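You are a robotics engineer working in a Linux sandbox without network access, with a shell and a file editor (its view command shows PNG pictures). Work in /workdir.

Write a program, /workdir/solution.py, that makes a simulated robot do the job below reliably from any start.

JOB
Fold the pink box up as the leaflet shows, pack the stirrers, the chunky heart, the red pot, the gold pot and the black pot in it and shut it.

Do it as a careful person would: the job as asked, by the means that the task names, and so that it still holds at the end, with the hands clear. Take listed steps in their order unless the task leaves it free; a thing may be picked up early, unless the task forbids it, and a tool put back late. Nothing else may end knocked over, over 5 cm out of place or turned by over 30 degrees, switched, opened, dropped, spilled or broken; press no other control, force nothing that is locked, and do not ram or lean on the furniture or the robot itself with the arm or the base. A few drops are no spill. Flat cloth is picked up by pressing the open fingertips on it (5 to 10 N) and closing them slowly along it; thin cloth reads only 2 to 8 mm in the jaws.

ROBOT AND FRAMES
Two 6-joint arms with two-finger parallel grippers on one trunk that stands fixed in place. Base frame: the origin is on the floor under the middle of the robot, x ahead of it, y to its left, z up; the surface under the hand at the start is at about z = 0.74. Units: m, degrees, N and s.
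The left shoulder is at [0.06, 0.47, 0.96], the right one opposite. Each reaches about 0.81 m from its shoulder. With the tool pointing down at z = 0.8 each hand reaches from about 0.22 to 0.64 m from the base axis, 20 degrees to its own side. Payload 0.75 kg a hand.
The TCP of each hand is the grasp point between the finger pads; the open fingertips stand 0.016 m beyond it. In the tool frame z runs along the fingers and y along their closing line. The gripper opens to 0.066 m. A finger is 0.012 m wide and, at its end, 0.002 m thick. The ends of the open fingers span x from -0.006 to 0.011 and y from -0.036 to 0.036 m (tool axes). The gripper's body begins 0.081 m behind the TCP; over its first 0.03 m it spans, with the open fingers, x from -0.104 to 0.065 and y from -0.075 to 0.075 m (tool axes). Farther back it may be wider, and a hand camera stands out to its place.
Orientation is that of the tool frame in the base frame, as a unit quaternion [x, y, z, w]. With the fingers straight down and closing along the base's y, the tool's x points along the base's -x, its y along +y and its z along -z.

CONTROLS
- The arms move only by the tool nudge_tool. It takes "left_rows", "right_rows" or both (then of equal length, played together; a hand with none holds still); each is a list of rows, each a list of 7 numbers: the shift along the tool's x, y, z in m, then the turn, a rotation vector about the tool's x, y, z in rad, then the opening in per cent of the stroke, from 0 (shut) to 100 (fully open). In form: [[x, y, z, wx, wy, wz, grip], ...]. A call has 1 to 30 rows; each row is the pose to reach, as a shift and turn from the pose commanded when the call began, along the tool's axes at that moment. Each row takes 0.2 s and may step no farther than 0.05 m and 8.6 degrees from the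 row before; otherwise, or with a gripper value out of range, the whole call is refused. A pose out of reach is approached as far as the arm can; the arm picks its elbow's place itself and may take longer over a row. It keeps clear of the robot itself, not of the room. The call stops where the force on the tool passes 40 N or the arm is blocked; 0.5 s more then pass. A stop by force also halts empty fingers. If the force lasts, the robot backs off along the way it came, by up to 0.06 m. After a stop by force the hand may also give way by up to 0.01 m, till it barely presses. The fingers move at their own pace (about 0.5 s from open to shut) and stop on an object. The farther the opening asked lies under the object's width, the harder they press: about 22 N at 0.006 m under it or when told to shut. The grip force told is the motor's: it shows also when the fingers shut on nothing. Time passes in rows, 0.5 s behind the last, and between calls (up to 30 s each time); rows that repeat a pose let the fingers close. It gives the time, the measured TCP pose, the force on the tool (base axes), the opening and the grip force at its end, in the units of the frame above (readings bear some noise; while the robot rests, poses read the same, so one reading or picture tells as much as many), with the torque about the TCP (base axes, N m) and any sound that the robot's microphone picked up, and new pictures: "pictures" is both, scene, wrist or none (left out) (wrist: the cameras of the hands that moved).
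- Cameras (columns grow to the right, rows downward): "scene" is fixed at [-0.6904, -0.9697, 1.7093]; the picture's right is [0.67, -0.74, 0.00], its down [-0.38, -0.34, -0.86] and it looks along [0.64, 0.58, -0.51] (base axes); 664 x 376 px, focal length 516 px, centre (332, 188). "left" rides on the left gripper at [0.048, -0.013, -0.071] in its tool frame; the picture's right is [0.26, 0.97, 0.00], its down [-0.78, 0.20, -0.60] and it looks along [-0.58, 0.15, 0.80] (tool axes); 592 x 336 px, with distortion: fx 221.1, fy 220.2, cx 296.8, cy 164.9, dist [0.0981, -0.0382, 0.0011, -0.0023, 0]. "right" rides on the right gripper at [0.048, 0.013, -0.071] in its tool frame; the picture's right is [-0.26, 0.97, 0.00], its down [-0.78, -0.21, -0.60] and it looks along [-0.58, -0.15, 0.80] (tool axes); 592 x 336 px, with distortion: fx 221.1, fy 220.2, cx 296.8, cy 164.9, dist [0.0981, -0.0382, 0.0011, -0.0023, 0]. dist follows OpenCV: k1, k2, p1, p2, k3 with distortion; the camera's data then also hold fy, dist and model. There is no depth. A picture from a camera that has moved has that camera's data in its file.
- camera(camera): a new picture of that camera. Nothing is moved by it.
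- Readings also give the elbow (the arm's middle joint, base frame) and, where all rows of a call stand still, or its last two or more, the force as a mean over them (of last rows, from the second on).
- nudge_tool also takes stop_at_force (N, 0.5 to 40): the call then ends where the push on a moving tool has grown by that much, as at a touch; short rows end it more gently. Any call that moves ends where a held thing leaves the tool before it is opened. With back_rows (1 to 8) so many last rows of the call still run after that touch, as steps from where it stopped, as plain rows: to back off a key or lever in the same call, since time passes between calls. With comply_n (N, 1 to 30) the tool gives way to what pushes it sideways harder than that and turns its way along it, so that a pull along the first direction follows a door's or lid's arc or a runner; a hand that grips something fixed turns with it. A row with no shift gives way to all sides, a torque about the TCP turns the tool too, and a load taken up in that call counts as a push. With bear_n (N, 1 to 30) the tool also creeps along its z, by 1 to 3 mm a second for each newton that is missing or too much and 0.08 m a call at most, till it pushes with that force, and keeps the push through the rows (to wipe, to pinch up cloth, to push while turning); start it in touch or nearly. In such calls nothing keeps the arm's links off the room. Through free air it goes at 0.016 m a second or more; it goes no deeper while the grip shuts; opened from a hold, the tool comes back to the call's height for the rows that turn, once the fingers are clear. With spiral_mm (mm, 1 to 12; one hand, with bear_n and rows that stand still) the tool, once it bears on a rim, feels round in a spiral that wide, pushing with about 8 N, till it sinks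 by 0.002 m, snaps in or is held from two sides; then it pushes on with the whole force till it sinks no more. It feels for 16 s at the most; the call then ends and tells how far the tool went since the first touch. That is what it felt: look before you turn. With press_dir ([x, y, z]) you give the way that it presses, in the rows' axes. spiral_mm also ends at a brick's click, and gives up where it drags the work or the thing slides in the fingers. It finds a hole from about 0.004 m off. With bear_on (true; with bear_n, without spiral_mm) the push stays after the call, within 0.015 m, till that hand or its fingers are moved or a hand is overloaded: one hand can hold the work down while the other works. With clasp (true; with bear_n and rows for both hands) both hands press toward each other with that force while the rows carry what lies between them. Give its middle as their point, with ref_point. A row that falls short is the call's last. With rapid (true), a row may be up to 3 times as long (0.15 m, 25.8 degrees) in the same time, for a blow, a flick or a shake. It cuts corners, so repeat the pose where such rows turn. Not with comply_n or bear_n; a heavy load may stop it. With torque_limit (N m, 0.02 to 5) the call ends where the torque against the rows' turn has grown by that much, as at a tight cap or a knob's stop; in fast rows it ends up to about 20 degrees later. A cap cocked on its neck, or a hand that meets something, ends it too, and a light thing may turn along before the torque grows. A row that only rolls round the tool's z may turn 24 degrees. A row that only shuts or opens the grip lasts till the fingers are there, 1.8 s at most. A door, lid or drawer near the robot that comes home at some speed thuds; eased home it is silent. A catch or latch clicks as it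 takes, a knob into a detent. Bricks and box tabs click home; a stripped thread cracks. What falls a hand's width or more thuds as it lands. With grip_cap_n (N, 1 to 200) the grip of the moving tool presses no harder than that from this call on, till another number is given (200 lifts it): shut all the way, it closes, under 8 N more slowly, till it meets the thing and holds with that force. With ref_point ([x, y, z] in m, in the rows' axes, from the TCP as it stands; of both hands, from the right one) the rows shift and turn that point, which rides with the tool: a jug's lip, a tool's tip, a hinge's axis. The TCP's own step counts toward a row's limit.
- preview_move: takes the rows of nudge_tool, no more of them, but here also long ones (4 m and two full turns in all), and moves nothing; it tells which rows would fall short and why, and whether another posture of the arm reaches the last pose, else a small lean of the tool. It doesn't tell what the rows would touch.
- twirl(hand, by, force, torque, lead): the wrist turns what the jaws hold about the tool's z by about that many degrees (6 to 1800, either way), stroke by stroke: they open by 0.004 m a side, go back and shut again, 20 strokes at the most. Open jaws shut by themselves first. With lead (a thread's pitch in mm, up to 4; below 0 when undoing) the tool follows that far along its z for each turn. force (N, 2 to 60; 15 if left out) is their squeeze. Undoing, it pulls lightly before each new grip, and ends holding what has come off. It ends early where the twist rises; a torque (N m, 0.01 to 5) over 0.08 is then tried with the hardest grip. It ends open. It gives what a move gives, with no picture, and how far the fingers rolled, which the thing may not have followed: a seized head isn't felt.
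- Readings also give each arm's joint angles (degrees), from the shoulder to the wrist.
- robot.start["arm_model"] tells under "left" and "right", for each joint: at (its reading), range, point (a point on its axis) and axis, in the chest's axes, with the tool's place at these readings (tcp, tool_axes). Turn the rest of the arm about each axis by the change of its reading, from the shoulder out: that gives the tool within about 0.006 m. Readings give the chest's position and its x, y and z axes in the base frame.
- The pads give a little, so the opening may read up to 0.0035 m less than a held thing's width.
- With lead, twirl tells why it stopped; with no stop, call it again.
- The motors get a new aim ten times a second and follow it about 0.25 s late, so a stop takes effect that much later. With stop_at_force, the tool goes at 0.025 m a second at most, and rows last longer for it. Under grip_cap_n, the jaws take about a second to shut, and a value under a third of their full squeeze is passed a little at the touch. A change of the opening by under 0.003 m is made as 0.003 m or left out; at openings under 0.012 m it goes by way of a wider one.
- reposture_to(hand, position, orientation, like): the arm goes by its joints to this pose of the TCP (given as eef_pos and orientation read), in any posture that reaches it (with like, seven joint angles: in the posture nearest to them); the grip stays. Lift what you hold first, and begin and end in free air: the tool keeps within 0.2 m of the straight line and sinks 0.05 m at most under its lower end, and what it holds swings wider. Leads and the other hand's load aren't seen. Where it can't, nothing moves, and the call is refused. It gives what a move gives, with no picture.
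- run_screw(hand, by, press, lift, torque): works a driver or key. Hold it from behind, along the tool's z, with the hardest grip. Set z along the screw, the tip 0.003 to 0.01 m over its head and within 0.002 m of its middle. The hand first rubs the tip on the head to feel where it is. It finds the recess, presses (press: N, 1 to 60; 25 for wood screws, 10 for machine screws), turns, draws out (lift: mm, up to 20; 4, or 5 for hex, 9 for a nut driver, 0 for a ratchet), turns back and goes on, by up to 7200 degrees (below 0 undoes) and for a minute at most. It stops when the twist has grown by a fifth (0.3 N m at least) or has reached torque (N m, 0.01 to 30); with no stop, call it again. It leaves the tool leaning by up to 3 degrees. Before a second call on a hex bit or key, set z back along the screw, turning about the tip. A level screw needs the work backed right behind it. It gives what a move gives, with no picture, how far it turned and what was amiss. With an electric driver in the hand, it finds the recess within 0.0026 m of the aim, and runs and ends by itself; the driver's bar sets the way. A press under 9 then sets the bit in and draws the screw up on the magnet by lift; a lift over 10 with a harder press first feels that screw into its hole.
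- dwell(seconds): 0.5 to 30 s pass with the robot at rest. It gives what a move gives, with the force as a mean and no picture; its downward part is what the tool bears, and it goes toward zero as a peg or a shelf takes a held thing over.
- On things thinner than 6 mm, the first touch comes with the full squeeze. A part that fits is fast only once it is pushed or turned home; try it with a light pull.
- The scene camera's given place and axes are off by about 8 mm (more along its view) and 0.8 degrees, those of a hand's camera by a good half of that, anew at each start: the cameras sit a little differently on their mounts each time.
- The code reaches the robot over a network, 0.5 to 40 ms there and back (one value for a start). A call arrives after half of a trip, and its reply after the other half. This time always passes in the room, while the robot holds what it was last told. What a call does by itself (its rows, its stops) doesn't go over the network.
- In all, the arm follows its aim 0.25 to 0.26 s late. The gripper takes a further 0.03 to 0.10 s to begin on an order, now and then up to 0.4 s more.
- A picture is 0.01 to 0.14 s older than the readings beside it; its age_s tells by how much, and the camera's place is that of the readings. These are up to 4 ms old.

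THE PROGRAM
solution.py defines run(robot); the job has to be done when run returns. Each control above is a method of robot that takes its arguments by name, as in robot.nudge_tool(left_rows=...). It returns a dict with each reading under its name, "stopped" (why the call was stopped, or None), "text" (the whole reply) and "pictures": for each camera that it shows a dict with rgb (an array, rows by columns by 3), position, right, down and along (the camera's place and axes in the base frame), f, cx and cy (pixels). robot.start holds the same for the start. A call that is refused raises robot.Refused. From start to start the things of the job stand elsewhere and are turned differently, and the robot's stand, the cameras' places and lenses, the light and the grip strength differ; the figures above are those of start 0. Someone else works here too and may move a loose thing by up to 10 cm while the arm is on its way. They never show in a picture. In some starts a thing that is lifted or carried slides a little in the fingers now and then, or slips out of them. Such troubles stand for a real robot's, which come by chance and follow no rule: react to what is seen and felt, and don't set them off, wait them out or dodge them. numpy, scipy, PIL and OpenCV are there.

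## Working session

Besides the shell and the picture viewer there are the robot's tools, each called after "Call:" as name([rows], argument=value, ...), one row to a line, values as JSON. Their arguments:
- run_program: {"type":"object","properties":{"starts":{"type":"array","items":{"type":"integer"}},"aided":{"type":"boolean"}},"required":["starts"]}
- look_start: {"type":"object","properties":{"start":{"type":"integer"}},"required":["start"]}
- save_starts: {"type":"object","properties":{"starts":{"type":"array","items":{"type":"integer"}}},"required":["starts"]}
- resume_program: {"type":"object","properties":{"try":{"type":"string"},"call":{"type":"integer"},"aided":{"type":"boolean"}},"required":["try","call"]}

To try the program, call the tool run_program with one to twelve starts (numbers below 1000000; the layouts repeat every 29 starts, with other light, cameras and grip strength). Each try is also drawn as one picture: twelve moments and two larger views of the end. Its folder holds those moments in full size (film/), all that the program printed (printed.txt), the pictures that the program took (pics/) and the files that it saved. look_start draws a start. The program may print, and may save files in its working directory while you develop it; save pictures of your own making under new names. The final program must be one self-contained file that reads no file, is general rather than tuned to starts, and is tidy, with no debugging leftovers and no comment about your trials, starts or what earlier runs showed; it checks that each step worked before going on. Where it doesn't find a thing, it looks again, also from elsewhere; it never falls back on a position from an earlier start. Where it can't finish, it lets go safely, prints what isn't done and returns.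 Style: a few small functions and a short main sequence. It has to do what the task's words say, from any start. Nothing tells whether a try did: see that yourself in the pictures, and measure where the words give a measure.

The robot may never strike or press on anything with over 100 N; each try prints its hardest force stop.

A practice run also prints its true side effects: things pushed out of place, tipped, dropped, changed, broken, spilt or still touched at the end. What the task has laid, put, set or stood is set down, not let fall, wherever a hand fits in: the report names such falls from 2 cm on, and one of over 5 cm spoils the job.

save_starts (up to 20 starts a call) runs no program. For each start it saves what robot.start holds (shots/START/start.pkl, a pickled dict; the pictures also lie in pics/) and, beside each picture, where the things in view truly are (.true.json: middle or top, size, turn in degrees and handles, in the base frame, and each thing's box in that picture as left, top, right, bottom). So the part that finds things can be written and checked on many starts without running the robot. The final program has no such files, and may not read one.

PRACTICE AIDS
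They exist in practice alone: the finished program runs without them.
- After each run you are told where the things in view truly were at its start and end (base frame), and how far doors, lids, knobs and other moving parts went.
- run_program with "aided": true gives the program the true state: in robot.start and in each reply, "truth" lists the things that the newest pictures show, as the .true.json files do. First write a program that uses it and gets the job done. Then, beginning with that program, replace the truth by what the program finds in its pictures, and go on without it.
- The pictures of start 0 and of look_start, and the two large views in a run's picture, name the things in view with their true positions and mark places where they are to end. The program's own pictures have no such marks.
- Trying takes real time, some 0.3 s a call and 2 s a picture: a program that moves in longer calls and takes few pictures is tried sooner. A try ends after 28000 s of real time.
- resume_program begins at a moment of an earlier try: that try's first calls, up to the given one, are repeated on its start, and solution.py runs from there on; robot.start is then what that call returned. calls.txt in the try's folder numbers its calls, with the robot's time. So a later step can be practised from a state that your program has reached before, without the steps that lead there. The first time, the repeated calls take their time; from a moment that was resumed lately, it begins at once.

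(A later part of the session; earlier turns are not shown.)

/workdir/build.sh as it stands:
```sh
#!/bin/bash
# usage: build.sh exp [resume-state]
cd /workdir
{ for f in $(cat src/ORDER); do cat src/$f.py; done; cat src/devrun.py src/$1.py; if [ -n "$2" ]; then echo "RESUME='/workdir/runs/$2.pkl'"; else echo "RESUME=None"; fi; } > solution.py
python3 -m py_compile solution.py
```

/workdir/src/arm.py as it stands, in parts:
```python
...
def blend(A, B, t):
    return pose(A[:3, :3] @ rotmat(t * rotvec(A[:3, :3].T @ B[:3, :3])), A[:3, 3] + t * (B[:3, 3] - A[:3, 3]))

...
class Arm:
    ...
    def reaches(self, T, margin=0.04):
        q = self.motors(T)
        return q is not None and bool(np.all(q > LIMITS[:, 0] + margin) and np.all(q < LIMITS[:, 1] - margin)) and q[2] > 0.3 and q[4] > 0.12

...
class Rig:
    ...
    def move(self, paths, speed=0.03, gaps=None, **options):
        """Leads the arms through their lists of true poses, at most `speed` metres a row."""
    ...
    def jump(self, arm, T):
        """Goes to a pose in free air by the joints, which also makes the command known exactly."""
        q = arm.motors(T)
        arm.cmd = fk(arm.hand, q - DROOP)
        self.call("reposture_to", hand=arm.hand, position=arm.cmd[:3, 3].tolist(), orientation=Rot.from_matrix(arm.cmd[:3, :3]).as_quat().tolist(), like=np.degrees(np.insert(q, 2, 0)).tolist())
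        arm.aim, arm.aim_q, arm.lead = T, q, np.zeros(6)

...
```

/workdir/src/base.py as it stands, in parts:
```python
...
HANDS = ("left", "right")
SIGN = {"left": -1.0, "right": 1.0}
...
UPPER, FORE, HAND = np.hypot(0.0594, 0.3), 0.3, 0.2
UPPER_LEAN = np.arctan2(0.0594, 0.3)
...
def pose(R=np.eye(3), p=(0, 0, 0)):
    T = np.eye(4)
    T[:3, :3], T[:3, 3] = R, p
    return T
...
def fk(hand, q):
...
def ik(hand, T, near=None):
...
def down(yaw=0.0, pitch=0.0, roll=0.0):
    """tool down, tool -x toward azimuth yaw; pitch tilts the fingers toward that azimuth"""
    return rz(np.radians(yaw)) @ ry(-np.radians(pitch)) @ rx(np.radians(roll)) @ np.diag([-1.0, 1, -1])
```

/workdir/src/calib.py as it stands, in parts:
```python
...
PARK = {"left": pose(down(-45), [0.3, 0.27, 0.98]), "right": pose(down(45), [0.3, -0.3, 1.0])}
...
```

```bash
cd /workdir; cat src/calib.py; cat dev.py; ls runs
```

```text
# ---------------------------------------------------------------- the flat blank and the calibration on it
CARD = 0.0026
HALF_OUTLINE = np.array([
    (0, -193.8), (34, -193.8), (38, -196.7), (66, -196.7), (70, -193.8), (91.6, -193.8), (93.6, -144.4), (100, -143.2),
    (135.7, -143.2), (145.8, -123.2), (145.8, -86), (147.7, -83), (147.7, 83), (145.8, 86), (145.8, 122.4), (135.7, 142.3),
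    (100, 142.3), (97, 144.5), (111.2, 153), (124.4, 170.3), (135.2, 191.5), (135.2, 278), (92.4, 294.8), (87.7, 300.7),
    (75.6, 344.1), (0, 344.1)]) / 1000
OUTLINE = np.vstack([HALF_OUTLINE[:-1], HALF_OUTLINE[:0:-1] * [-1, 1]])
FINGER_LINES = np.array([[(-0.8, 32.9, 16), (8.9, 32.9, 15.9)], [(-14.6, 36.5, -24), (-0.8, 32.9, 16)], [(8.9, 35.1, 16), (17.2, 51.5, -24)]]) / 1000

def along_lines(lines, spacing):
    """Points spread over line segments, with the segments' directions."""
    pts, dirs = [], []
    for a, b in lines:
        n = int(np.linalg.norm(b - a) / spacing)
        pts += [a + (b - a) * (i + 1) / (n + 1) for i in range(n)]
        dirs += [unit(b - a)] * n
    return np.array(pts), np.array(dirs)

RIM = np.c_[OUTLINE, np.full(len(OUTLINE), CARD)]
RIM_EDGES = along_lines([(a, b) for a, b in zip(RIM, np.roll(RIM, -1, 0)) if np.linalg.norm(b - a) > 0.015], 0.005)
FINGER_EDGES = along_lines([*FINGER_LINES, *(FINGER_LINES[:, ::-1] * [1, -1, 1])], 0.002)

def cross_lines(view, T, edges, reach):
    """Pixel lines across projected edges, running from their left to their right side."""
    pts, dirs = edges
    uv = view.pixels(T, pts)
    t = view.pixels(T, pts + dirs * 1e-3) - uv
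    t /= np.linalg.norm(t, axis=1, keepdims=True) + 1e-9
    normal = np.c_[-t[:, 1], t[:, 0]]
    steps = np.arange(-reach - 6, reach + 6.01, 0.5)
    xy = (uv[:, None] + steps[:, None] * normal[:, None]).astype(np.float32)
    local = apply(inv(T), pts)
    h, w = view.value.shape
    inside = (local[:, 2] > 0.03) & (np.hypot(local[:, 0], local[:, 1]) < 1.5 * local[:, 2]) & np.all((uv > 5) & (uv < [w - 6, h - 6]), 1)
    return xy, normal, steps, inside

def sample(image, xy):
    return cv2.remap(image, xy[..., 0], xy[..., 1], cv2.INTER_LINEAR, borderMode=cv2.BORDER_REPLICATE)

def peaks(strength, allowed, xy):
    """The strongest allowed peak on each line, to a fraction of a pixel, and its strength."""
    top = allowed & (strength >= np.roll(strength, 1, 1)) & (strength > np.roll(strength, -1, 1))
    score = np.where(top, strength, 0)
    i, k = score.argmax(1).clip(1, strength.shape[1] - 2), np.arange(len(xy))
    a, b, c = strength[k, i - 1], strength[k, i], strength[k, i + 1]
    shift = np.clip(0.5 * (a - c) / np.minimum(a - 2 * b + c, -1e-6), -1, 1)
    return xy[k, i] + shift[:, None] * (xy[k, i + 1] - xy[k, i]), score[k, i]

def match_rim(view, T, reach):
    """Finds the blank's outline, pink inside and lit but not pink outside; T is the camera in the box's frame."""
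    xy, normal, steps, inside = cross_lines(view, T, RIM_EDGES, reach)
    red, value = sample(view.red, xy), sample(view.value, xy)
    within, beyond = np.roll(value, 6, 1), np.roll(value, -10, 1)
    allowed = (beyond > 0.35 * within) & (np.roll(red, 6, 1) > 0.12 * within) & (np.roll(red, -10, 1) < 0.06 * beyond) & (np.abs(steps) <= reach)
    found, strength = peaks(-ndimage.gaussian_filter1d(red, 2, axis=1, order=1), allowed, xy)
    ok = inside & (strength > 1.2)
    return RIM_EDGES[0][ok], found[ok], normal[ok]

def match_fingers(view, T, reach):
    """Finds the dark open fingers; T is the camera in the tool's frame."""
    xy, normal, steps, inside = cross_lines(view, T, FINGER_EDGES, reach)
    value = sample(view.value, xy)[:, ::-1]
    found, strength = peaks(ndimage.gaussian_filter1d(value, 2, axis=1, order=1), (np.roll(value, 7, 1) < 75) & (np.abs(steps) <= reach), xy[:, ::-1])
    ok = inside & (strength > 4)
    return FINGER_EDGES[0][ok], found[ok], normal[ok]

def misfit(view, T, match):
    pts, found, normal = match
    return ((view.pixels(T, pts) - found) * normal).sum(1)

def solve(residuals, spread, scale, start=None):
    """Robust least squares with a normal prior of the given spread around zero."""
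    x = np.zeros(len(spread)) if start is None else np.array(start, float)
    for _ in range(5):
        r = residuals(x)
        J = np.column_stack([(residuals(x + 1e-3 * s * e) - r) * 1e3 for s, e in zip(spread, np.eye(len(x)))])
        z = x / spread
        for _ in range(6):
            w = 1 / (scale**2 + (r + J @ (z - x / spread))**2) / 4
            z = np.linalg.solve(J.T @ (w[:, None] * J) + np.eye(len(x)), J.T @ (w * (J @ (x / spread) - r)))
        done, x = np.abs(z - x / spread).max() < 0.02, z * spread
        if done:
            break
    return x

def flat(x, y, yaw):
    return pose(rz(yaw), [x, y, TABLE])

def planar(T):
    return np.array([T[0, 3], T[1, 3], np.arctan2(T[1, 0], T[0, 0]) % (2 * np.pi)])

def search_blank(view, near=None):
    """The best place of the blank's shape among the pink and blue of a picture, and its score."""
    cell = 0.004
    xs, ys = np.arange(-0.1, 0.9, cell), np.arange(-0.7, 0.5, cell)
    rgb, ok = top_view(view.pic, view.camera(), xs, ys, TABLE + CARD)
    r, g, b = np.moveaxis(rgb.astype(np.float32) + 1, 2, 0)
    lit = ok & (np.maximum(r, b) > 50)
    pink = lit & (r > 1.15 * g) & (b > 0.72 * g)
    evidence = pink.astype(np.float32) - (lit & (r < 1.03 * g) & (b > 0.9 * r))
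    best, half = (-np.inf, None), 100
    for yaw in np.radians(np.arange(110, 251, 3)):
        shape = np.zeros((2 * half + 1,) * 2, np.uint8)
        cv2.fillPoly(shape, [np.round(OUTLINE @ rz(yaw)[:2, :2].T / cell + half).astype(np.int32)], 1)
        kernel = 2 * shape.astype(np.float32) - cv2.dilate(shape, np.ones((17, 17), np.uint8))
        score = cv2.filter2D(evidence, -1, kernel, borderType=cv2.BORDER_CONSTANT)
        if near is not None:
            score -= 3e4 * ((xs[None] - near[0, 3])**2 + (ys[:, None] - near[1, 3])**2) + 1e3 * apart(flat(0, 0, yaw), near)[1]**2
        i, j = np.unravel_index(score.argmax(), score.shape)
        best = max(best, (score[i, j], flat(xs[j], ys[i], yaw)), key=lambda found: found[0])
    return best[1], best[0] * cell**2 / cv2.contourArea(OUTLINE.astype(np.float32))

def fit_rim(view, box, reaches=(24, 14, 8, 5, 3)):
    """Matches the outline with the camera left free; None unless the fit is close."""
    T = inv(box) @ view.camera()
    for reach in reaches:
        match = match_rim(view, T, reach)
        if len(match[0]) < 30:
            return None
        T = T @ twist(solve(lambda x: misfit(view, T @ twist(x), match), np.array([0.04] * 3 + [0.006] * 3) * reach / 12, reach / 8))
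    close = np.abs(misfit(view, T, match)) < 0.8
    return tuple(part[close] for part in match) if close.mean() > 0.8 and close.sum() > 40 else None

ARM_SPREAD = np.r_[np.radians([1, 1, 1, 3, 3, 3, 1, 0.7, 0.5, 0.4, 0.4, 0.4]), [0.004] * 3]

def fit_mount(view):
    """Finds the fingers in a hand's picture, which tells how its camera sits."""
    arm, x = view.arm, np.zeros(6)
    for reach in (26, 16, 8, 4, 3):
        match = match_fingers(view, arm.mount @ twist(x), reach)
        x = solve(lambda x: misfit(view, arm.mount @ twist(x), match), ARM_SPREAD[9:], reach / 10, x)
    close = np.abs(misfit(view, arm.mount @ twist(x), match)) < 0.5
    return (tuple(part[close] for part in match), x) if close.sum() > 55 else None

def adjust(rig, boxes, rims, fingers):
    """Fits both arms' errors and the places of the blank to all matched pictures at once."""
    def residuals(x):
        errors = {rig.left: x[:15], rig.right: x[15:30]}
        places = [inv(B @ pose(rz(d[2]), [d[0], d[1], 0])) for B, d in zip(boxes, x[30:].reshape(-1, 3))]
        return np.concatenate([misfit(v, places[k] @ v.camera(errors[v.arm]), m) for v, k, m in rims]
                              + [2 * misfit(v, v.arm.mount @ twist(errors[v.arm][9:]), m) for v, m in fingers])
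    spread = np.r_[ARM_SPREAD, ARM_SPREAD, [0.1, 0.1, 0.3] * len(boxes)]
    x = np.r_[rig.left.error, rig.right.error, np.zeros(3 * len(boxes))]
    for scale in (5, 0.7):
        x = solve(residuals, spread, scale, x)
    rig.left.error, rig.right.error = x[:15], x[15:30]
    for arm in rig.arms:
        arm.aim = fk(arm.hand, true_joints(arm.hand, arm.aim_q, arm.error))
    boxes[:] = [B @ pose(rz(d[2]), [d[0], d[1], 0]) for B, d in zip(boxes, x[30:].reshape(-1, 3))]
    return [np.median(np.abs(misfit(v, inv(boxes[k]) @ v.camera(), m))) for v, k, m in rims]

def viewpoint(arm, target, yaw, pitch, distance, roll=0.0):
    """The pose from which the hand's camera sees a point above its fingers; drawn back till the arm reaches it."""
    R = down(yaw, pitch, roll)
    T = pose(R, target - R @ (unit([-0.36, 0, 0.93]) * distance + arm.mount[:3, 3]))
    for _ in range(30):
        if ik(arm.hand, T) is not None and ik(arm.hand, T)[2] > 0.55:
            break
        T[:2, 3] += 0.01 * unit(shoulder(arm.hand)[:2] - T[:2, 3])
    return T

LOOKS = {
    "right": [((0, 0.0), 0, -8, 0.32, 0), ((0, 0.2), -25, -12, 0.25, 0), ((0.02, 0.14), 90, 10, 0.25, 0), ((0.02, -0.02), 120, 15, 0.22, 15), ((0, -0.08), 70, 0, 0.2, -15), ((0.06, 0.1), 40, 25, 0.2, 0)],
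    "left": [((0, -0.1), -75, 0, 0.3, 0), ((0, -0.1), -20, 0, 0.25, -15), ((0, -0.13), -80, 0, 0.18, 0), ((0, 0.0), -80, 30, 0.27, 0), ((0.02, -0.12), -135, 5, 0.24, 15)]}
PARK = {"left": pose(down(-45), [0.3, 0.27, 0.98]), "right": pose(down(45), [0.3, -0.3, 1.0])}

def calibrate(rig):
    start = rig.robot.start["pictures"]
    scene = View(start["scene"], None)
    found = [search_blank(scene), search_blank(View(start["right"], rig.right))]
    boxes = [max(found, key=lambda f: f[1])[0]]
    rims, fingers = [], []
    for arm in (rig.right, rig.left):
        for i, (spot, yaw, pitch, distance, roll) in enumerate(LOOKS[arm.hand]):
            T = viewpoint(arm, apply(boxes[0], [*spot, 0]), yaw, pitch, distance, roll)
            if not arm.reaches(T):
                continue
            rig.jump(arm, T) if i == 0 else rig.go(arm, T, T, T)
            view = rig.look(arm)
            mount = fit_mount(view)
            if mount and not any(v.arm is arm for v, _ in fingers):
                fingers.append((view, mount[0]))
                arm.error[9:] = mount[1]
            match = fit_rim(view, boxes[0], (10, 6, 4, 3)) if sum(v.arm is arm for v, _, _ in rims) > 1 else None
            match = match or fit_rim(view, search_blank(view, boxes[0])[0])
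            if match:
                rims.append((view, 0, match))
                e = adjust(rig, boxes, rims, fingers)
            log("look", arm.hand, i, bool(mount), match and len(match[0]), np.round(e, 2), planar(boxes[0]).round(4))
        rig.go(arm, PARK[arm.hand])
    return boxes[0]
import json,glob,sys,os
from PIL import Image
for f in open('/workdir/src/ORDER').read().split():
    exec(open(f'/workdir/src/{f}.py').read())
np.set_printoptions(precision=4,suppress=True,linewidth=200)
log=print
def truth(s):
    allt={}
    for c in ['scene','left','right']:
        for t in json.load(open(f'/workdir/shots/{s}/pics/000_{c}.true.json'))['things']: allt[t['name']]=t
    return allt
def truebox(s):
    t=truth(s)
    b=t['pink box']
    a=np.array(t['pink box right side']['centre'])-np.array(t['pink box left side']['centre']) if 'pink box left side' in t and 'pink box right side' in t else None
    yaw=np.arctan2(a[1],a[0]) if a is not None else np.radians(b['yaw'])
    return pose(rz(yaw),[*b['centre'][:2],TABLE])
def start(s): return pickle.load(open(f'/workdir/shots/{s}/start.pkl','rb'))
003_start0
004_start0
005_start0
005_start13
006_start13
007_start11
008_start11
009_start11
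```

View /workdir/start0/pics/000_scene.png

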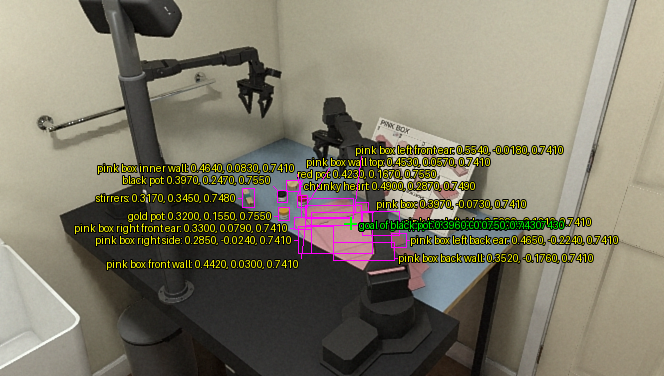

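```bash
cd /workdir; ls runs/008_start11 runs/008_start11/pics runs/008_start11/film; cat runs/009_start11/log.txt; cat runs/008_start11/log.txt; ls tmp | head -50
```

```text
runs/008_start11:
calls.txt
film
film.png
hist.pkl
log.txt
pics
printed.txt
solution.py
state_a.pkl

runs/008_start11/film:
00_0s.png
01_10s.png
02_20s.png
03_28s.png
04_34s.png
05_50s.png
06_56s.png
07_68s.png
08_75s.png
09_82s.png
10_96s.png
11_96s.png

runs/008_start11/pics:
036_right.json
036_right.png
038_right.json
038_right.png
040_right.json
040_right.png
042_right.json
042_right.png
045_right.json
045_right.png
047_right.json
047_right.png
049_right.json
049_right.png
052_left.json
052_left.png
054_left.json
054_left.png
059_left.json
059_left.png
062_left.json
062_left.png
067_left.json
067_left.png
069_left.json
069_left.png
go right [ 0.1  0.6 -0.4  0.3  0.3  0.3] [-0.1  0.  -0.5  0.3  0.4 -0. ] [0.9 1.9 2.7]
go right [0.1 0.6 0.4 0.4 0.3 0.1] [-0.1  0.  -0.3  0.4  0.7 -0.2] [-0.9 -0.2  1.4]
jump right [-0.   1.5  1.4  0.3 -0.5 -0.2] [-0.   1.5  1.   0.3 -0.3 -0.2] [ -1.4  -0.7 -16.3]
stay right [-0.   1.5  1.3  0.3 -0.4 -0.2] [-0.   1.5  0.9  0.3 -0.2 -0.2] [ -1.5  -0.8 -15.9]
go right [-0.1  0.3  0.1  0.1  0.2 -0.2] [-0.1  0.9 -0.   0.1  0.3 -0.2] [-1.1 -1.8 -6.9]
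go right [-0.1  1.5  1.4  0.1 -0.3 -0.2] [-0.1  0.9  0.7  0.1  0.1 -0.2] [-2.4 -3.1 -9.9]
jump right [-0.1  0.1  0.4  0.1 -0.1 -0.2] [-0.1  0.1  0.   0.1  0.1 -0.2] [ 0.4 -0.4 -1. ]
stay right [-0.1  0.2  0.4  0.1 -0.2 -0.2] [-0.1  0.2  0.   0.1 -0.  -0.2] [ 0.5 -0.6 -1.8]
go right [-0.1  1.6  1.5 -0.  -0.5 -0.2] [-0.1  0.9  0.8  0.  -0.1 -0.2] [ -2.8  -4.2 -10.3]
go right [-0.1  1.5  1.5 -0.  -0.4 -0.2] [-0.1  0.9  0.8  0.  -0.  -0.2] [ -2.3  -3.6 -10.3]
go right [-0.1  0.4 -0.1 -0.1  0.4 -0.2] [-0.1  1.  -0.2 -0.1  0.5 -0.2] [-0.1 -1.6 -6.4]
go left [-0.3 -0.3  0.3 -0.2  0.8  0.4] [-0.1  0.3 -0.4 -0.2  0.9  0.1] [ 0.5  1.1 -0.4]
go left [-0.2  0.8  0.8 -0.3  0.   0. ] [-0.   0.2  0.1 -0.3  0.4 -0.3] [ 0.   2.1 -1.9]
jump left [-0.   1.6  1.3 -0.2 -0.3 -0.3] [-0.   1.6  0.9 -0.2 -0.1 -0.3] [ -0.6   2.2 -16.5]
stay left [-0.   1.6  1.1 -0.2 -0.1 -0.3] [-0.   1.6  0.7 -0.2  0.1 -0.3] [ -0.1   1.7 -15.1]
go left [-0.1  0.6 -0.5  0.1  0.2 -0.3] [-0.1  1.2 -0.6  0.1  0.3 -0.3] [ 1.  -0.7 -6.5]
go left [-0.   1.9  0.6 -0.1  0.  -0.3] [-0.   1.3 -0.1 -0.1  0.4 -0.3] [-0.3  1.3 -9.1]
jump left [-0.1  0.4 -0.1  0.   0.3 -0.3] [-0.1  0.4 -0.5  0.   0.5 -0.3] [ 1.1 -0.4 -0.7]
stay left [-0.1  0.4 -0.1  0.   0.3 -0.3] [-0.1  0.4 -0.5  0.   0.5 -0.3] [ 1.1 -0.4 -1.2]
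go left [-0.   2.   0.9 -0.   0.  -0.3] [-0.   1.3  0.2  0.   0.4 -0.3] [ -2.    3.1 -10.8]
go left [-0.   1.9  1.  -0.  -0.1 -0.3] [-0.   1.3  0.3  0.   0.3 -0.3] [ -1.8   2.3 -11.2]
go left [-0.1  0.5 -0.1 -0.   0.2 -0.3] [-0.1  1.1 -0.2  0.   0.3 -0.3] [ 0.   1.2 -7.4]
real 12 cpu 1
[ 46.2116  40.6261 103.7609  80.7879  27.7156  54.8412]
L above tip [ 21.7 -62.1   9.7] aim [ 20.  -60.   17.6] F [-5.3  5.7  8.1]
[25]  ([0.345, -0.037, 0.741], 166.0, 0) 
L press tip [ 23.1 -47.6   6.7] aim [ 20.  -60.   -5.4] F [-8.9  9.7 24.3]
[26]  ([0.346, -0.039, 0.741], 166.0, 0) 
[ 38.3822  56.0541  57.6917   9.9138  73.5215 144.4881]
R above tip [-154.4   44.5    3.7] aim [-156.   40.   15.] F [2.  0.4 2.5]
[28]  ([0.346, -0.039, 0.741], 166.0, 0) 
R down tip [-155.2   44.     1. ] aim [-156.   40.   -2.] F [-5.6 -5.2 18.7]
[30]  ([0.346, -0.039, 0.741], 166.0, 0) 
R in tip [-154.3   44.     1.1] aim [-144.   40.   -1.] F [12.3  5.4  5. ]
[32]  ([0.346, -0.039, 0.741], 166.0, 0) 
arc 10 tip [-148.7   45.2    1.1] aim [-142.8   40.     9.2] F [11.6  5.5 -2.7]
[34]  ([0.346, -0.04, 0.741], 166.0, 0) 
arc 20 tip [-147.3   48.2    3.4] aim [-140.7   40.    17.1] F [15.7  8.3 -6.9]
[36]  ([0.345, -0.04, 0.741], 165.0, 0) LS=2
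arc 40 tip [-129.6   46.7   16. ] aim [-132.5   40.    31.2] F [15.4 10.8 -4.8]
[38]  ([0.344, -0.041, 0.741], 164.0, 0) 
SNAP a 38
arc 60 tip [-114.8   44.6   22.2] aim [-116.5   40.    35.6] F [12.1 10.6 -4.5]
[40]  ([0.344, -0.041, 0.741], 164.0, 0) 
arc 90 tip [-94.6  44.1  23.7] aim [-96.5  40.   37. ] F [11.9  9.5 -5.8]
[42]  ([0.344, -0.041, 0.741], 164.0, 0) 
back tip [-158.    46.    12.4] aim [-162.3   40.    24.9] F [-14.  -10.8   3.2]
[44]  ([0.344, -0.041, 0.741], 164.0, 0) 
dwell tip [-158.8   45.7   12.3] aim [-162.3   40.    24.9] F [-12.   -8.9   2.4]
[45]  ([0.344, -0.041, 0.741], 164.0, 0) 
arc 120 tip [-76.6  43.9  19.4] aim [-78.5  40.   32.2] F [12.7  9.8 -4.3]
[48]  ([0.344, -0.041, 0.741], 164.0, 0) 
back tip [-138.1   45.6   41.8] aim [-141.5   40.    54.6] F [-13.1  -9.6   1.9]
[50]  ([0.344, -0.041, 0.741], 164.0, 0) 
dwell tip [-138.6   45.2   41.9] aim [-141.5   40.    54.6] F [-12.4  -9.2   1.3]
[51]  ([0.344, -0.041, 0.741], 164.0, 0) 
arc 150 tip [-64.   43.8   9.8] aim [-65.3  40.   19. ] F [1.8 1.4 3. ]
[54]  ([0.345, -0.042, 0.741], 164.0, 0) 
back tip [-105.3   44.7   57.8] aim [-108.7   40.    69.9] F [-11.6  -9.7   1.2]
[56]  ([0.345, -0.042, 0.741], 164.0, 0) 
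dwell tip [-105.9   44.6   57.9] aim [-108.7   40.    69.9] F [-11.   -8.4   2.3]
[57]  ([0.345, -0.042, 0.741], 164.0, 0) 
real 43 cpu 1
m.png
m2.png
scenes0.png
scenes1.png
scenes2.png
```

```bash
cd /workdir; cat > src/e6.py <<'EOF'
def experiment(rig):
    L,R=rig.arms
    rng=np.random.default_rng(int(rig.left.q[0]*1e5)%1000)
    data=[]
    def rec(a): data.append((a.hand,ik(a.hand,a.cmd),a.q,a.lead.copy(),a.force))
    for a,s in((R,-1),(L,1)):
        rig.jump(a,PARK[a.hand])
    for i in range(14):
        paths={}
        for a,s in((R,-1),(L,1)):
            while True:
                T=pose(down(-s*rng.uniform(0,100),rng.uniform(-15,50),rng.uniform(-25,25)),[rng.uniform(0.27,0.45),s*rng.uniform(0.17,0.36),rng.uniform(0.86,0.95)])
                if all(a.reaches(blend(a.aim,T,t)) for t in np.linspace(0,1,8)): break
            paths[a]=[T]
        if not rig.move(paths): break
        for a in rig.arms: rec(a)
        for k in range(2):
            d=rng.normal(size=3);d*=0.02/np.linalg.norm(d)
            rig.move({a:[pose(a.aim[:3,:3],a.aim[:3,3]+d)] for a in rig.arms},speed=0.005)
            for a in rig.arms: rec(a)
    pickle.dump(data,open('track.pkl','wb'))
EOF
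./build.sh e6
```

```text
(no output)
```

Call:
run_program(starts=[11,13])

```text
start 11: the program ran to its end; ended at 78 s after 44 calls; force stops 0; side effects: none; picture: runs/010_start11/film.png
truly, at the start (base frame, m): pink box middle [0.345, -0.037, 0.741], turned 166.0 degrees; stirrers middle [0.307, 0.361, 0.748], turned 99.0 degrees; pink box inside top [0.344, -0.039, 0.743], turned 166.0 degrees; chunky heart middle [0.427, 0.291, 0.749], turned -54.0 degrees; red pot middle [0.362, 0.205, 0.755], turned 173.0 degrees; gold pot middle [0.585, 0.246, 0.755], turned 53.0 degrees; black pot middle [0.507, 0.189, 0.755], turned -34.0 degrees; pink box right side middle [0.226, -0.008, 0.741], turned to 0.0 degrees (shut 90.0, open 0.0); pink box right front ear middle [0.254, 0.101, 0.741], turned to -0.0 degrees (shut 90.0, open 0.0); pink box front wall middle [0.372, 0.072, 0.741], turned to -0.0 degrees (shut 90.0, open 0.0); pink box right back ear middle [0.199, -0.116, 0.741], turned to 0.0 degrees (shut 90.0, open 0.0); pink box back wall middle [0.318, -0.146, 0.741], turned to -0.0 degrees (shut 90.0, open 0.0); pink box wall top middle [0.379, 0.1, 0.741], turned to -0.0 degrees (shut 90.0, open 0.0); pink box inner wall middle [0.386, 0.127, 0.741], turned to -0.0 degrees (shut 90.0, open 0.0); pink box left side middle [0.463, -0.067, 0.741], turned to 0.0 degrees (shut 90.0, open 0.0); pink box left front ear middle [0.49, 0.042, 0.741], turned to -0.0 degrees (shut 90.0, open 0.0)
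truly, at the end (base frame, m): pink box middle [0.345, -0.037, 0.741], turned 166.0 degrees; stirrers middle [0.307, 0.361, 0.748], turned 99.0 degrees; pink box inside top [0.344, -0.039, 0.743], turned 166.0 degrees; chunky heart middle [0.427, 0.291, 0.749], turned -54.0 degrees; red pot middle [0.362, 0.205, 0.755], turned 173.0 degrees; gold pot middle [0.585, 0.246, 0.755], turned 53.0 degrees; black pot middle [0.507, 0.189, 0.755], turned -34.0 degrees; pink box left lid wing middle [0.399, -0.28, 0.741], turned to 0.0 degrees (shut 90.0, open 0.0); pink box inner wall middle [0.386, 0.127, 0.741], turned to -0.0 degrees (shut 90.0, open 0.0); pink box wall top middle [0.379, 0.1, 0.741], turned to -0.0 degrees (shut 90.0, open 0.0); pink box front wall middle [0.372, 0.072, 0.741], turned to -0.0 degrees (shut 90.0, open 0.0); pink box right front ear middle [0.254, 0.101, 0.741], turned to -0.0 degrees (shut 90.0, open 0.0); pink box lid middle [0.292, -0.25, 0.741], turned to -0.0 degrees (shut 90.0, open 0.0); pink box left back ear middle [0.436, -0.175, 0.741], turned to 0.0 degrees (shut 90.0, open 0.0); pink box lid flap middle [0.267, -0.349, 0.741], turned to 0.0 degrees (shut 90.0, open 0.0); pink box back wall middle [0.318, -0.146, 0.741], turned to -0.0 degrees (shut 90.0, open 0.0)
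truly, parts that move: pink box right side turns from 90 (shut) to 0 (open) degrees: 0 at the start, 0 to 0 on the way, 0 at the end; pink box right front ear turns from 90 (shut) to 0 (open) degrees: -0 at the start, -0 to -0 on the way, -0 at the end; pink box front wall turns from 90 (shut) to 0 (open) degrees: -0 at the start, -0 to -0 on the way, -0 at the end; pink box right back ear turns from 90 (shut) to 0 (open) degrees: 0 at the start, 0 to 0 on the way, 0 at the end; pink box back wall turns from 90 (shut) to 0 (open) degrees: -0 at the start, -0 to -0 on the way, -0 at the end; pink box wall top turns from 90 (shut) to 0 (open) degrees: -0 at the start, -0 to -0 on the way, -0 at the end; pink box inner wall turns from 90 (shut) to 0 (open) degrees: -0 at the start, -0 to -0 on the way, -0 at the end; pink box left side turns from 90 (shut) to 0 (open) degrees: 0 at the start, 0 to 0 on the way, 0 at the end

start 13: the program ran to its end; ended at 71 s after 44 calls; force stops 0; side effects: none; picture: runs/010_start13/film.png
truly, at the start (base frame, m): pink box middle [0.393, -0.103, 0.741], turned -168.0 degrees; stirrers middle [0.418, 0.23, 0.748], turned 139.0 degrees; pink box inside top [0.393, -0.105, 0.743], turned -168.0 degrees; chunky heart middle [0.305, 0.297, 0.749], turned -104.0 degrees; red pot middle [0.356, 0.388, 0.755], turned -101.0 degrees; gold pot middle [0.301, 0.194, 0.755], turned 132.0 degrees; black pot middle [0.322, 0.128, 0.755], turned -91.0 degrees; pink box right front ear middle [0.25, -0.019, 0.741], turned to -0.0 degrees (shut 90.0, open 0.0); pink box front wall middle [0.369, 0.007, 0.741], turned to -0.0 degrees (shut 90.0, open 0.0); pink box wall top middle [0.363, 0.035, 0.741], turned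 to -0.0 degrees (shut 90.0, open 0.0); pink box inner wall middle [0.357, 0.062, 0.741], turned to -0.0 degrees (shut 90.0, open 0.0); pink box right side middle [0.274, -0.129, 0.741], turned to 0.0 degrees (shut 90.0, open 0.0); pink box left front ear middle [0.488, 0.033, 0.741], turned to -0.0 degrees (shut 90.0, open 0.0); pink box right back ear middle [0.298, -0.238, 0.741], turned to 0.0 degrees (shut 90.0, open 0.0); pink box left side middle [0.512, -0.077, 0.741], turned to 0.0 degrees (shut 90.0, open 0.0); pink box back wall middle [0.417, -0.213, 0.741], turned to -0.0 degrees (shut 90.0, open 0.0)
truly, at the end (base frame, m): pink box middle [0.393, -0.103, 0.741], turned -168.0 degrees; stirrers middle [0.418, 0.23, 0.748], turned 139.0 degrees; chunky heart middle [0.305, 0.297, 0.749], turned -104.0 degrees; red pot middle [0.356, 0.388, 0.755], turned -101.0 degrees; gold pot middle [0.301, 0.194, 0.755], turned 132.0 degrees; black pot middle [0.322, 0.128, 0.755], turned -91.0 degrees; pink box right back ear middle [0.298, -0.238, 0.741], turned to 0.0 degrees (shut 90.0, open 0.0); pink box right side middle [0.274, -0.129, 0.741], turned to 0.0 degrees (shut 90.0, open 0.0); pink box back wall middle [0.417, -0.213, 0.741], turned to -0.0 degrees (shut 90.0, open 0.0); pink box right lid wing middle [0.331, -0.345, 0.741], turned to 0.0 degrees (shut 90.0, open 0.0); pink box lid middle [0.44, -0.317, 0.741], turned to 0.0 degrees (shut 90.0, open 0.0); pink box right front ear middle [0.25, -0.019, 0.741], turned to -0.0 degrees (shut 90.0, open 0.0); pink box front wall middle [0.369, 0.007, 0.741], turned to -0.0 degrees (shut 90.0, open 0.0); pink box left back ear middle [0.536, -0.186, 0.741], turned to 0.0 degrees (shut 90.0, open 0.0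); pink box left side middle [0.512, -0.077, 0.741], turned to 0.0 degrees (shut 90.0, open 0.0); pink box wall top middle [0.363, 0.035, 0.741], turned to -0.0 degrees (shut 90.0, open 0.0)
truly, parts that move: pink box right front ear turns from 90 (shut) to 0 (open) degrees: -0 at the start, -0 to -0 on the way, -0 at the end; pink box front wall turns from 90 (shut) to 0 (open) degrees: -0 at the start, -0 to -0 on the way, -0 at the end; pink box wall top turns from 90 (shut) to 0 (open) degrees: -0 at the start, -0 to -0 on the way, -0 at the end; pink box inner wall turns from 90 (shut) to 0 (open) degrees: -0 at the start, -0 to -0 on the way, -0 at the end; pink box right side turns from 90 (shut) to 0 (open) degrees: 0 at the start, 0 to 0 on the way, 0 at the end; pink box left front ear turns from 90 (shut) to 0 (open) degrees: -0 at the start, -0 to -0 on the way, -0 at the end; pink box right back ear turns from 90 (shut) to 0 (open) degrees: 0 at the start, 0 to 0 on the way, 0 at the end; pink box left side turns from 90 (shut) to 0 (open) degrees: 0 at the start, 0 to 0 on the way, 0 at the end
```

```bash
cd /workdir; cat > fit4.py <<'EOF'
exec(open('dev.py').read())
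def torques(hand,q):
    # gravity torque features per joint via numeric derivative of heights of (elbow, wrist, tcp, tool-x offset)
    def hs(q):
        s=SIGN[hand]
        T=fk(hand,q); w=T[:3,3]-HAND*T[:3,2]
        return np.array([UPPER*np.cos(q[1]+UPPER_LEAN),w[2],T[2,2],T[2,0]])
    return np.array([(hs(q+1e-5*e)-hs(q))/1e-5 for e in np.eye(6)])
for s in (11,13):
    d=pickle.load(open(f'runs/010_start{s}/track.pkl','rb'))
    for h in HANDS:
        D=[x for x in d if x[0]==h]
        print(s,h)
        for j in range(6):
            e=np.degrees([x[2][j]-x[1][j] for x in D]); lead=np.array([x[3][j] for x in D])
            G=np.array([torques(h,x[2])[j] for x in D])
            if j==0: A=np.c_[lead,np.ones(len(e))]
            elif j==1: A=np.c_[lead,G[:,0]*0.7+G[:,1]+0.06*G[:,2]]
            elif j==2: A=np.c_[lead,G[:,1]+0.1*G[:,2]]
            else: A=np.c_[lead,G[:,2],G[:,3]] if j<5 else np.c_[lead,G[:,3]]
            c=np.linalg.lstsq(A,e,rcond=None)[0]
            A2=np.c_[A,np.ones(len(e))]; c2=np.linalg.lstsq(A2,e,rcond=None)[0]
            print('  j',j+1,c.round(2),'rms',(A@c-e).std().round(2),'| const',c2.round(2),(A2@c2-e).std().round(2),'raw',e.mean().round(2),e.std().round(2))
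EOF
python3 fit4.py
```

```text
11 left
  j 1 [-0.33 -0.01] rms 0.1 | const [-0.33 -0.   -0.  ] 0.1 raw 0.02 0.34
  j 2 [-0.58 -1.87] rms 0.17 | const [-0.58 -1.24  0.28] 0.16 raw 0.7 0.58
  j 3 [-0.51 -2.24] rms 0.19 | const [-0.51 -2.08  0.04] 0.19 raw 0.62 0.54
  j 4 [-0.13 -0.45  0.19] rms 0.12 | const [-0.13 -0.45  0.18 -0.01] 0.12 raw -0.09 0.22
  j 5 [-0.19 -0.12 -0.03] rms 0.2 | const [-0.19 -0.11 -0.05  0.02] 0.2 raw -0.04 0.28
  j 6 [-0.3  -0.18] rms 0.21 | const [-0.3  -0.16 -0.05] 0.21 raw -0.03 0.35
11 right
  j 1 [-0.3   0.01] rms 0.13 | const [-0.3  0.   0. ] 0.13 raw -0.03 0.32
  j 2 [-0.57 -1.8 ] rms 0.15 | const [-0.57 -1.04  0.32] 0.14 raw 0.53 0.53
  j 3 [-0.54 -2.17] rms 0.21 | const [-0.54 -1.7   0.12] 0.21 raw 0.67 0.57
  j 4 [-0.25 -0.71 -0.05] rms 0.36 | const [-0.25 -0.71 -0.06 -0.  ] 0.36 raw -0.0 0.49
  j 5 [-0.15 -0.45  0.01] rms 0.22 | const [-0.14 -0.35  0.17 -0.1 ] 0.21 raw -0.06 0.3
  j 6 [-0.4   0.29] rms 0.41 | const [-0.4   0.28 -0.01] 0.41 raw -0.05 0.59
13 left
  j 1 [-0.48 -5.35] rms 11.3 | const [-0.48 -2.67 -2.67] 11.3 raw -5.44 11.31
  j 2 [-0.06 15.63] rms 13.63 | const [ -2.53 -51.55 -24.15] 9.32 raw -9.56 12.08
  j 3 [  3.01 -95.17] rms 20.03 | const [ 0.98 71.09 41.86] 18.83 raw 24.61 19.14
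  j 4 [ -5.4  214.63 127.71] rms 88.14 | const [   0.43  -95.63 -126.45 -111.86] 68.69 raw -84.93 72.64
  j 5 [ -4.09 -16.22  -6.72] rms 24.7 | const [ -2.7   36.15  26.46 -29.93] 22.29 raw -12.43 23.71
  j 6 [  16.76 -152.2 ] rms 89.66 | const [10.74 32.32 87.33] 78.53 raw 81.83 79.58
13 right
  j 1 [-1.24 13.85] rms 13.93 | const [-1.24  6.93  6.93] 13.93 raw 13.79 13.98
  j 2 [ -3.55 -27.04] rms 8.24 | const [ -3.37 -48.36  -9.58] 8.04 raw 11.33 9.8
  j 3 [-5.78 44.09] rms 11.98 | const [-5.87 20.03 -6.49] 11.97 raw -13.27 13.3
  j 4 [ -1.64  89.23 -14.92] rms 42.05 | const [ -7.48  26.26 -40.67 -27.85] 40.54 raw -28.73 47.13
  j 5 [-5.46 26.01  9.46] rms 11.4 | const [-5.54 24.18  6.68  1.78] 11.37 raw 2.85 12.66
  j 6 [  -1.54 -212.88] rms 59.8 | const [ -4.27 -73.34  47.96] 56.87 raw 51.72 57.68
```

```bash
cd /workdir; cat runs/010_start13/log.txt | head; python3 - <<'EOF'
exec(open('dev.py').read())
d=pickle.load(open(f'runs/010_start13/track.pkl','rb'))
for x in d[:8]: print(x[0],np.degrees(x[1]).round(1),np.degrees(x[2]).round(1))
h=pickle.load(open(f'runs/010_start13/hist.pkl','rb'))
for x in h[:3]: print(x[0],x[1],x[2]['text'][:1500])
EOF
head -5 runs/010_start13/calls.txt | cut -c1-400
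```

```text
  ! 18 left hand out of reach, approached as far as the arm can: row 1 (row 1: the arm can't take that pose from this posture; short by 0.013 m and 4.0 degrees)
  ! 21 left hand out of reach, approached as far as the arm can: row 1 (row 1: the arm can't take that pose from this posture; short by 0.008 m and 2.0 degrees)
  ! 24 left hand out of reach, approached as far as the arm can: row 4 (row 4: joint 4 at its end (1 is at the shoulder); short by 0.01 m and 3.0 degrees)
  ! 34 left hand out of reach, approached as far as the arm can: row 5 (row 5: joint 4, 6 at its end (1 is at the shoulder); short by 0.006 m and 1.0 degrees)
  ! 36 left hand out of reach, approached as far as the arm can: row 3 (row 3: joint 6 at its end (1 is at the shoulder); short by 0.018 m and 2.0 degrees)
  ! 39 left hand out of reach, approached as far as the arm can: row 2 (row 2: joint 4 at its end (1 is at the shoulder); short by 0.009 m and 3.0 degrees)
real 26 cpu 1
left [ 36.4  22.4  90.8  11.3  76.2 -37.7] [ 36.7  22.9  91.9  11.1  75.8 -37.1]
right [ 28.2 -18.7 144.4 -28.4  15.4  41.3] [ 28.3 -18.6 144.4 -26.1  16.2  38.8]
left [ 35.8  26.   87.5  11.2  75.8 -38.3] [ 36.1  26.4  88.7  11.1  75.7 -37.8]
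right [ 25.1 -14.5 143.1 -27.7  11.2  38.3] [ 25.4 -14.5 143.8 -25.3  12.   36.2]
left [ 38.4  27.9  84.3  11.5  76.9 -35.4] [ 38.1  28.4  85.3  11.2  76.9 -35.6]
right [ 20.2 -17.6 145.4 -11.   10.1  18.2] [ 20.9 -17.  145.4 -12.4  10.9  20.1]
left [ 43.4  10.1 119.6 -35.5  22.8  23. ] [ 43.   11.7 119.4 -34.9  23.3  22.3]
right [   8.7    7.   116.    45.2   76.6 -112.4] [   8.5    6.9  117.2   45.3   76.  -111.8]
1 reposture_to time: 2.3
left_eef_pos: [0.3777, 0.3485, 1.0727]
left_orientation: [0.001, 1.0, 0.004, -0.009]
left_contact_force: [0.2, 0.3, -0.2]
left_wrist_torque: [-0.08, 0.06, -0.05]
left_finger_gap: 0.066
left_gripper_force: 0.2
left_joint angles: [21.0, -2.9, 0.0, 91.0, -0.1, 93.1, 20.8]
left_elbow: [0.1022, 0.454, 1.263]
right_eef_pos: [0.2996, -0.2974, 0.9961]
right_orientation: [-0.381, 0.924, -0.002, -0.009]
right_contact_force: [5.7, 6.5, 1.8]
right_wrist_torque: [-0.04, 0.09, -0.19]
right_finger_gap: 0.066
right_gripper_force: 0.1
right_joint angles: [35.8, -9.9, 0.0, 113.4, 0.0, 77.5, -9.0]
right_elbow: [0.0659, -0.466, 1.266]
chest position: [0.0001, 0.0001, 0.9601]
chest axes: [[1.0, 0.0, 0.0], [0.0, 1.0, 0.0], [0.0, 0.0, 1.0]]
2 reposture_to time: 3.5
left_eef_pos: [0.3014, 0.2695, 0.9763]
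left_orientation: [0.377, 0.926, 0.003, -0.01]
left_contact_force: [8.0, -6.3, 1.6]
left_wrist_torque: [0.05, 0.06, 0.15]
left_finger_gap: 0.066
left_gripper_force: 0.0
left_joint angles: [39.7, -5.3, 0.0, 112.4, 0.0, 74.1, -4.6]
left_elbow: [0.084, 0.45, 1.264]
right_eef_pos: [0.2994, -0.2979, 0.9956]
right_orientation: [-0.382, 0.924, -0.003, -0.009]
right_contact_force: [6.0, 5.5, 2.2]
right_wrist_torque: [0.03, 0.08, -0.18]
right_finger_gap: 0.066
right_gripper_force: 0.1
right_joint angles: [35.8, -9.9, 0.0, 113.5, -0.1, 77.5, -9.2]
right_elbow: [0.0659, -0.466, 1.266]
chest position: [0.0001, 0.0001, 0.9601]
chest axes: [[1.0, 0.0, 0.0], [0.0, 1.0, 0.0], [0.0, 0.0, 1.0]]
3 nudge_tool time: 5.6
left_eef_pos: [0.3657, 0.1958, 0.8947]
left_orientation: [0.569, 0.812, -0.091, -0.091]
left_contact_force: [-10.6, 5.9, -1.4]
left_wrist_torque: [0.1, -0.04, 0.04]
left_finger_gap: 0.066
left_gripper_force: 0.1
left_joint angles: [36.7, 22.9, 0.0, 91.9, 11.1, 75.8, -37.1]
left_elbow: [0.1969, 0.368, 1.2131]
right_eef_pos: [0.3629, -0.3351, 0.9357]
right_orientation: [-0.098, 0.934, 0.067, 0.338]
right_contact_force: [-0.8, 0.5, 4.7]
right_wrist_torque: [-0.06, 0.07, 0.05]
right_finger_gap: 0.066
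right_gripper_force: 0.1
right_joint angles: [28.3, -18.6, 0.0, 144.4, -26.1, 16.2, 38.8]
right_elbow: [0.0251, -0.489, 1.2631]
left joints allow a turn about the tool's z of: [130.0, -210.0]
right joints allow a turn about the tool's z of: [130.0, -210.0]
chest position: [0.0001, 0.0001, 0.9601]
chest axes: [[1.0, 0.0, 0.0], [0.0, 1.0, 0.0], [0.0, 0.0, 1.0]]
1 2.3 s reposture_to
2 3.5 s reposture_to
3 5.6 s nudge_tool
4 6.9 s nudge_tool
5 8.4 s nudge_tool
```

```bash
cd /workdir; cat > fit5.py <<'EOF'
exec(open('dev.py').read())
d=pickle.load(open(f'runs/010_start11/track.pkl','rb'))+pickle.load(open(f'runs/010_start13/track.pkl','rb'))[:10]
D=[x for x in d if x[2][4]>0.4]
def feats(q,j):
    up=np.sin(q[1]+UPPER_LEAN); fore=np.sin(q[1]+q[2]); c=np.cos(q[1]+q[2])
    wrist=fore*np.cos(q[4])+c*np.sin(q[4])*np.cos(q[3])
    return [[],[up,fore,wrist],[fore,wrist],[fore*np.sin(q[4])*np.sin(q[3])],[fore*np.cos(q[3])*np.cos(q[4])+c*np.sin(q[4])],[]][j]
for j in range(6):
    e=np.degrees([x[2][j]-x[1][j] for x in D]); A=np.array([[x[3][j]]+feats(x[2],j) for x in D])
    c=np.linalg.lstsq(A,e,rcond=None)[0]; r=A@c-e
    print(j+1,c.round(2),r.std().round(2),[r[k::3].std().round(2) for k in range(3)], np.median(np.abs(r)).round(2))
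EOF
python3 fit5.py
```

```text
1 [-0.31] 0.12 [np.float64(0.11), np.float64(0.13), np.float64(0.1)] 0.09
2 [-0.58  0.78  0.62  0.18] 0.16 [np.float64(0.15), np.float64(0.18), np.float64(0.14)] 0.09
3 [-0.52  0.69 -0.02] 0.19 [np.float64(0.19), np.float64(0.19), np.float64(0.16)] 0.11
4 [-0.2  -0.72] 0.24 [np.float64(0.2), np.float64(0.28), np.float64(0.23)] 0.13
5 [-0.18  0.33] 0.22 [np.float64(0.21), np.float64(0.22), np.float64(0.22)] 0.14
6 [-0.38] 0.3 [np.float64(0.26), np.float64(0.31), np.float64(0.31)] 0.16
```

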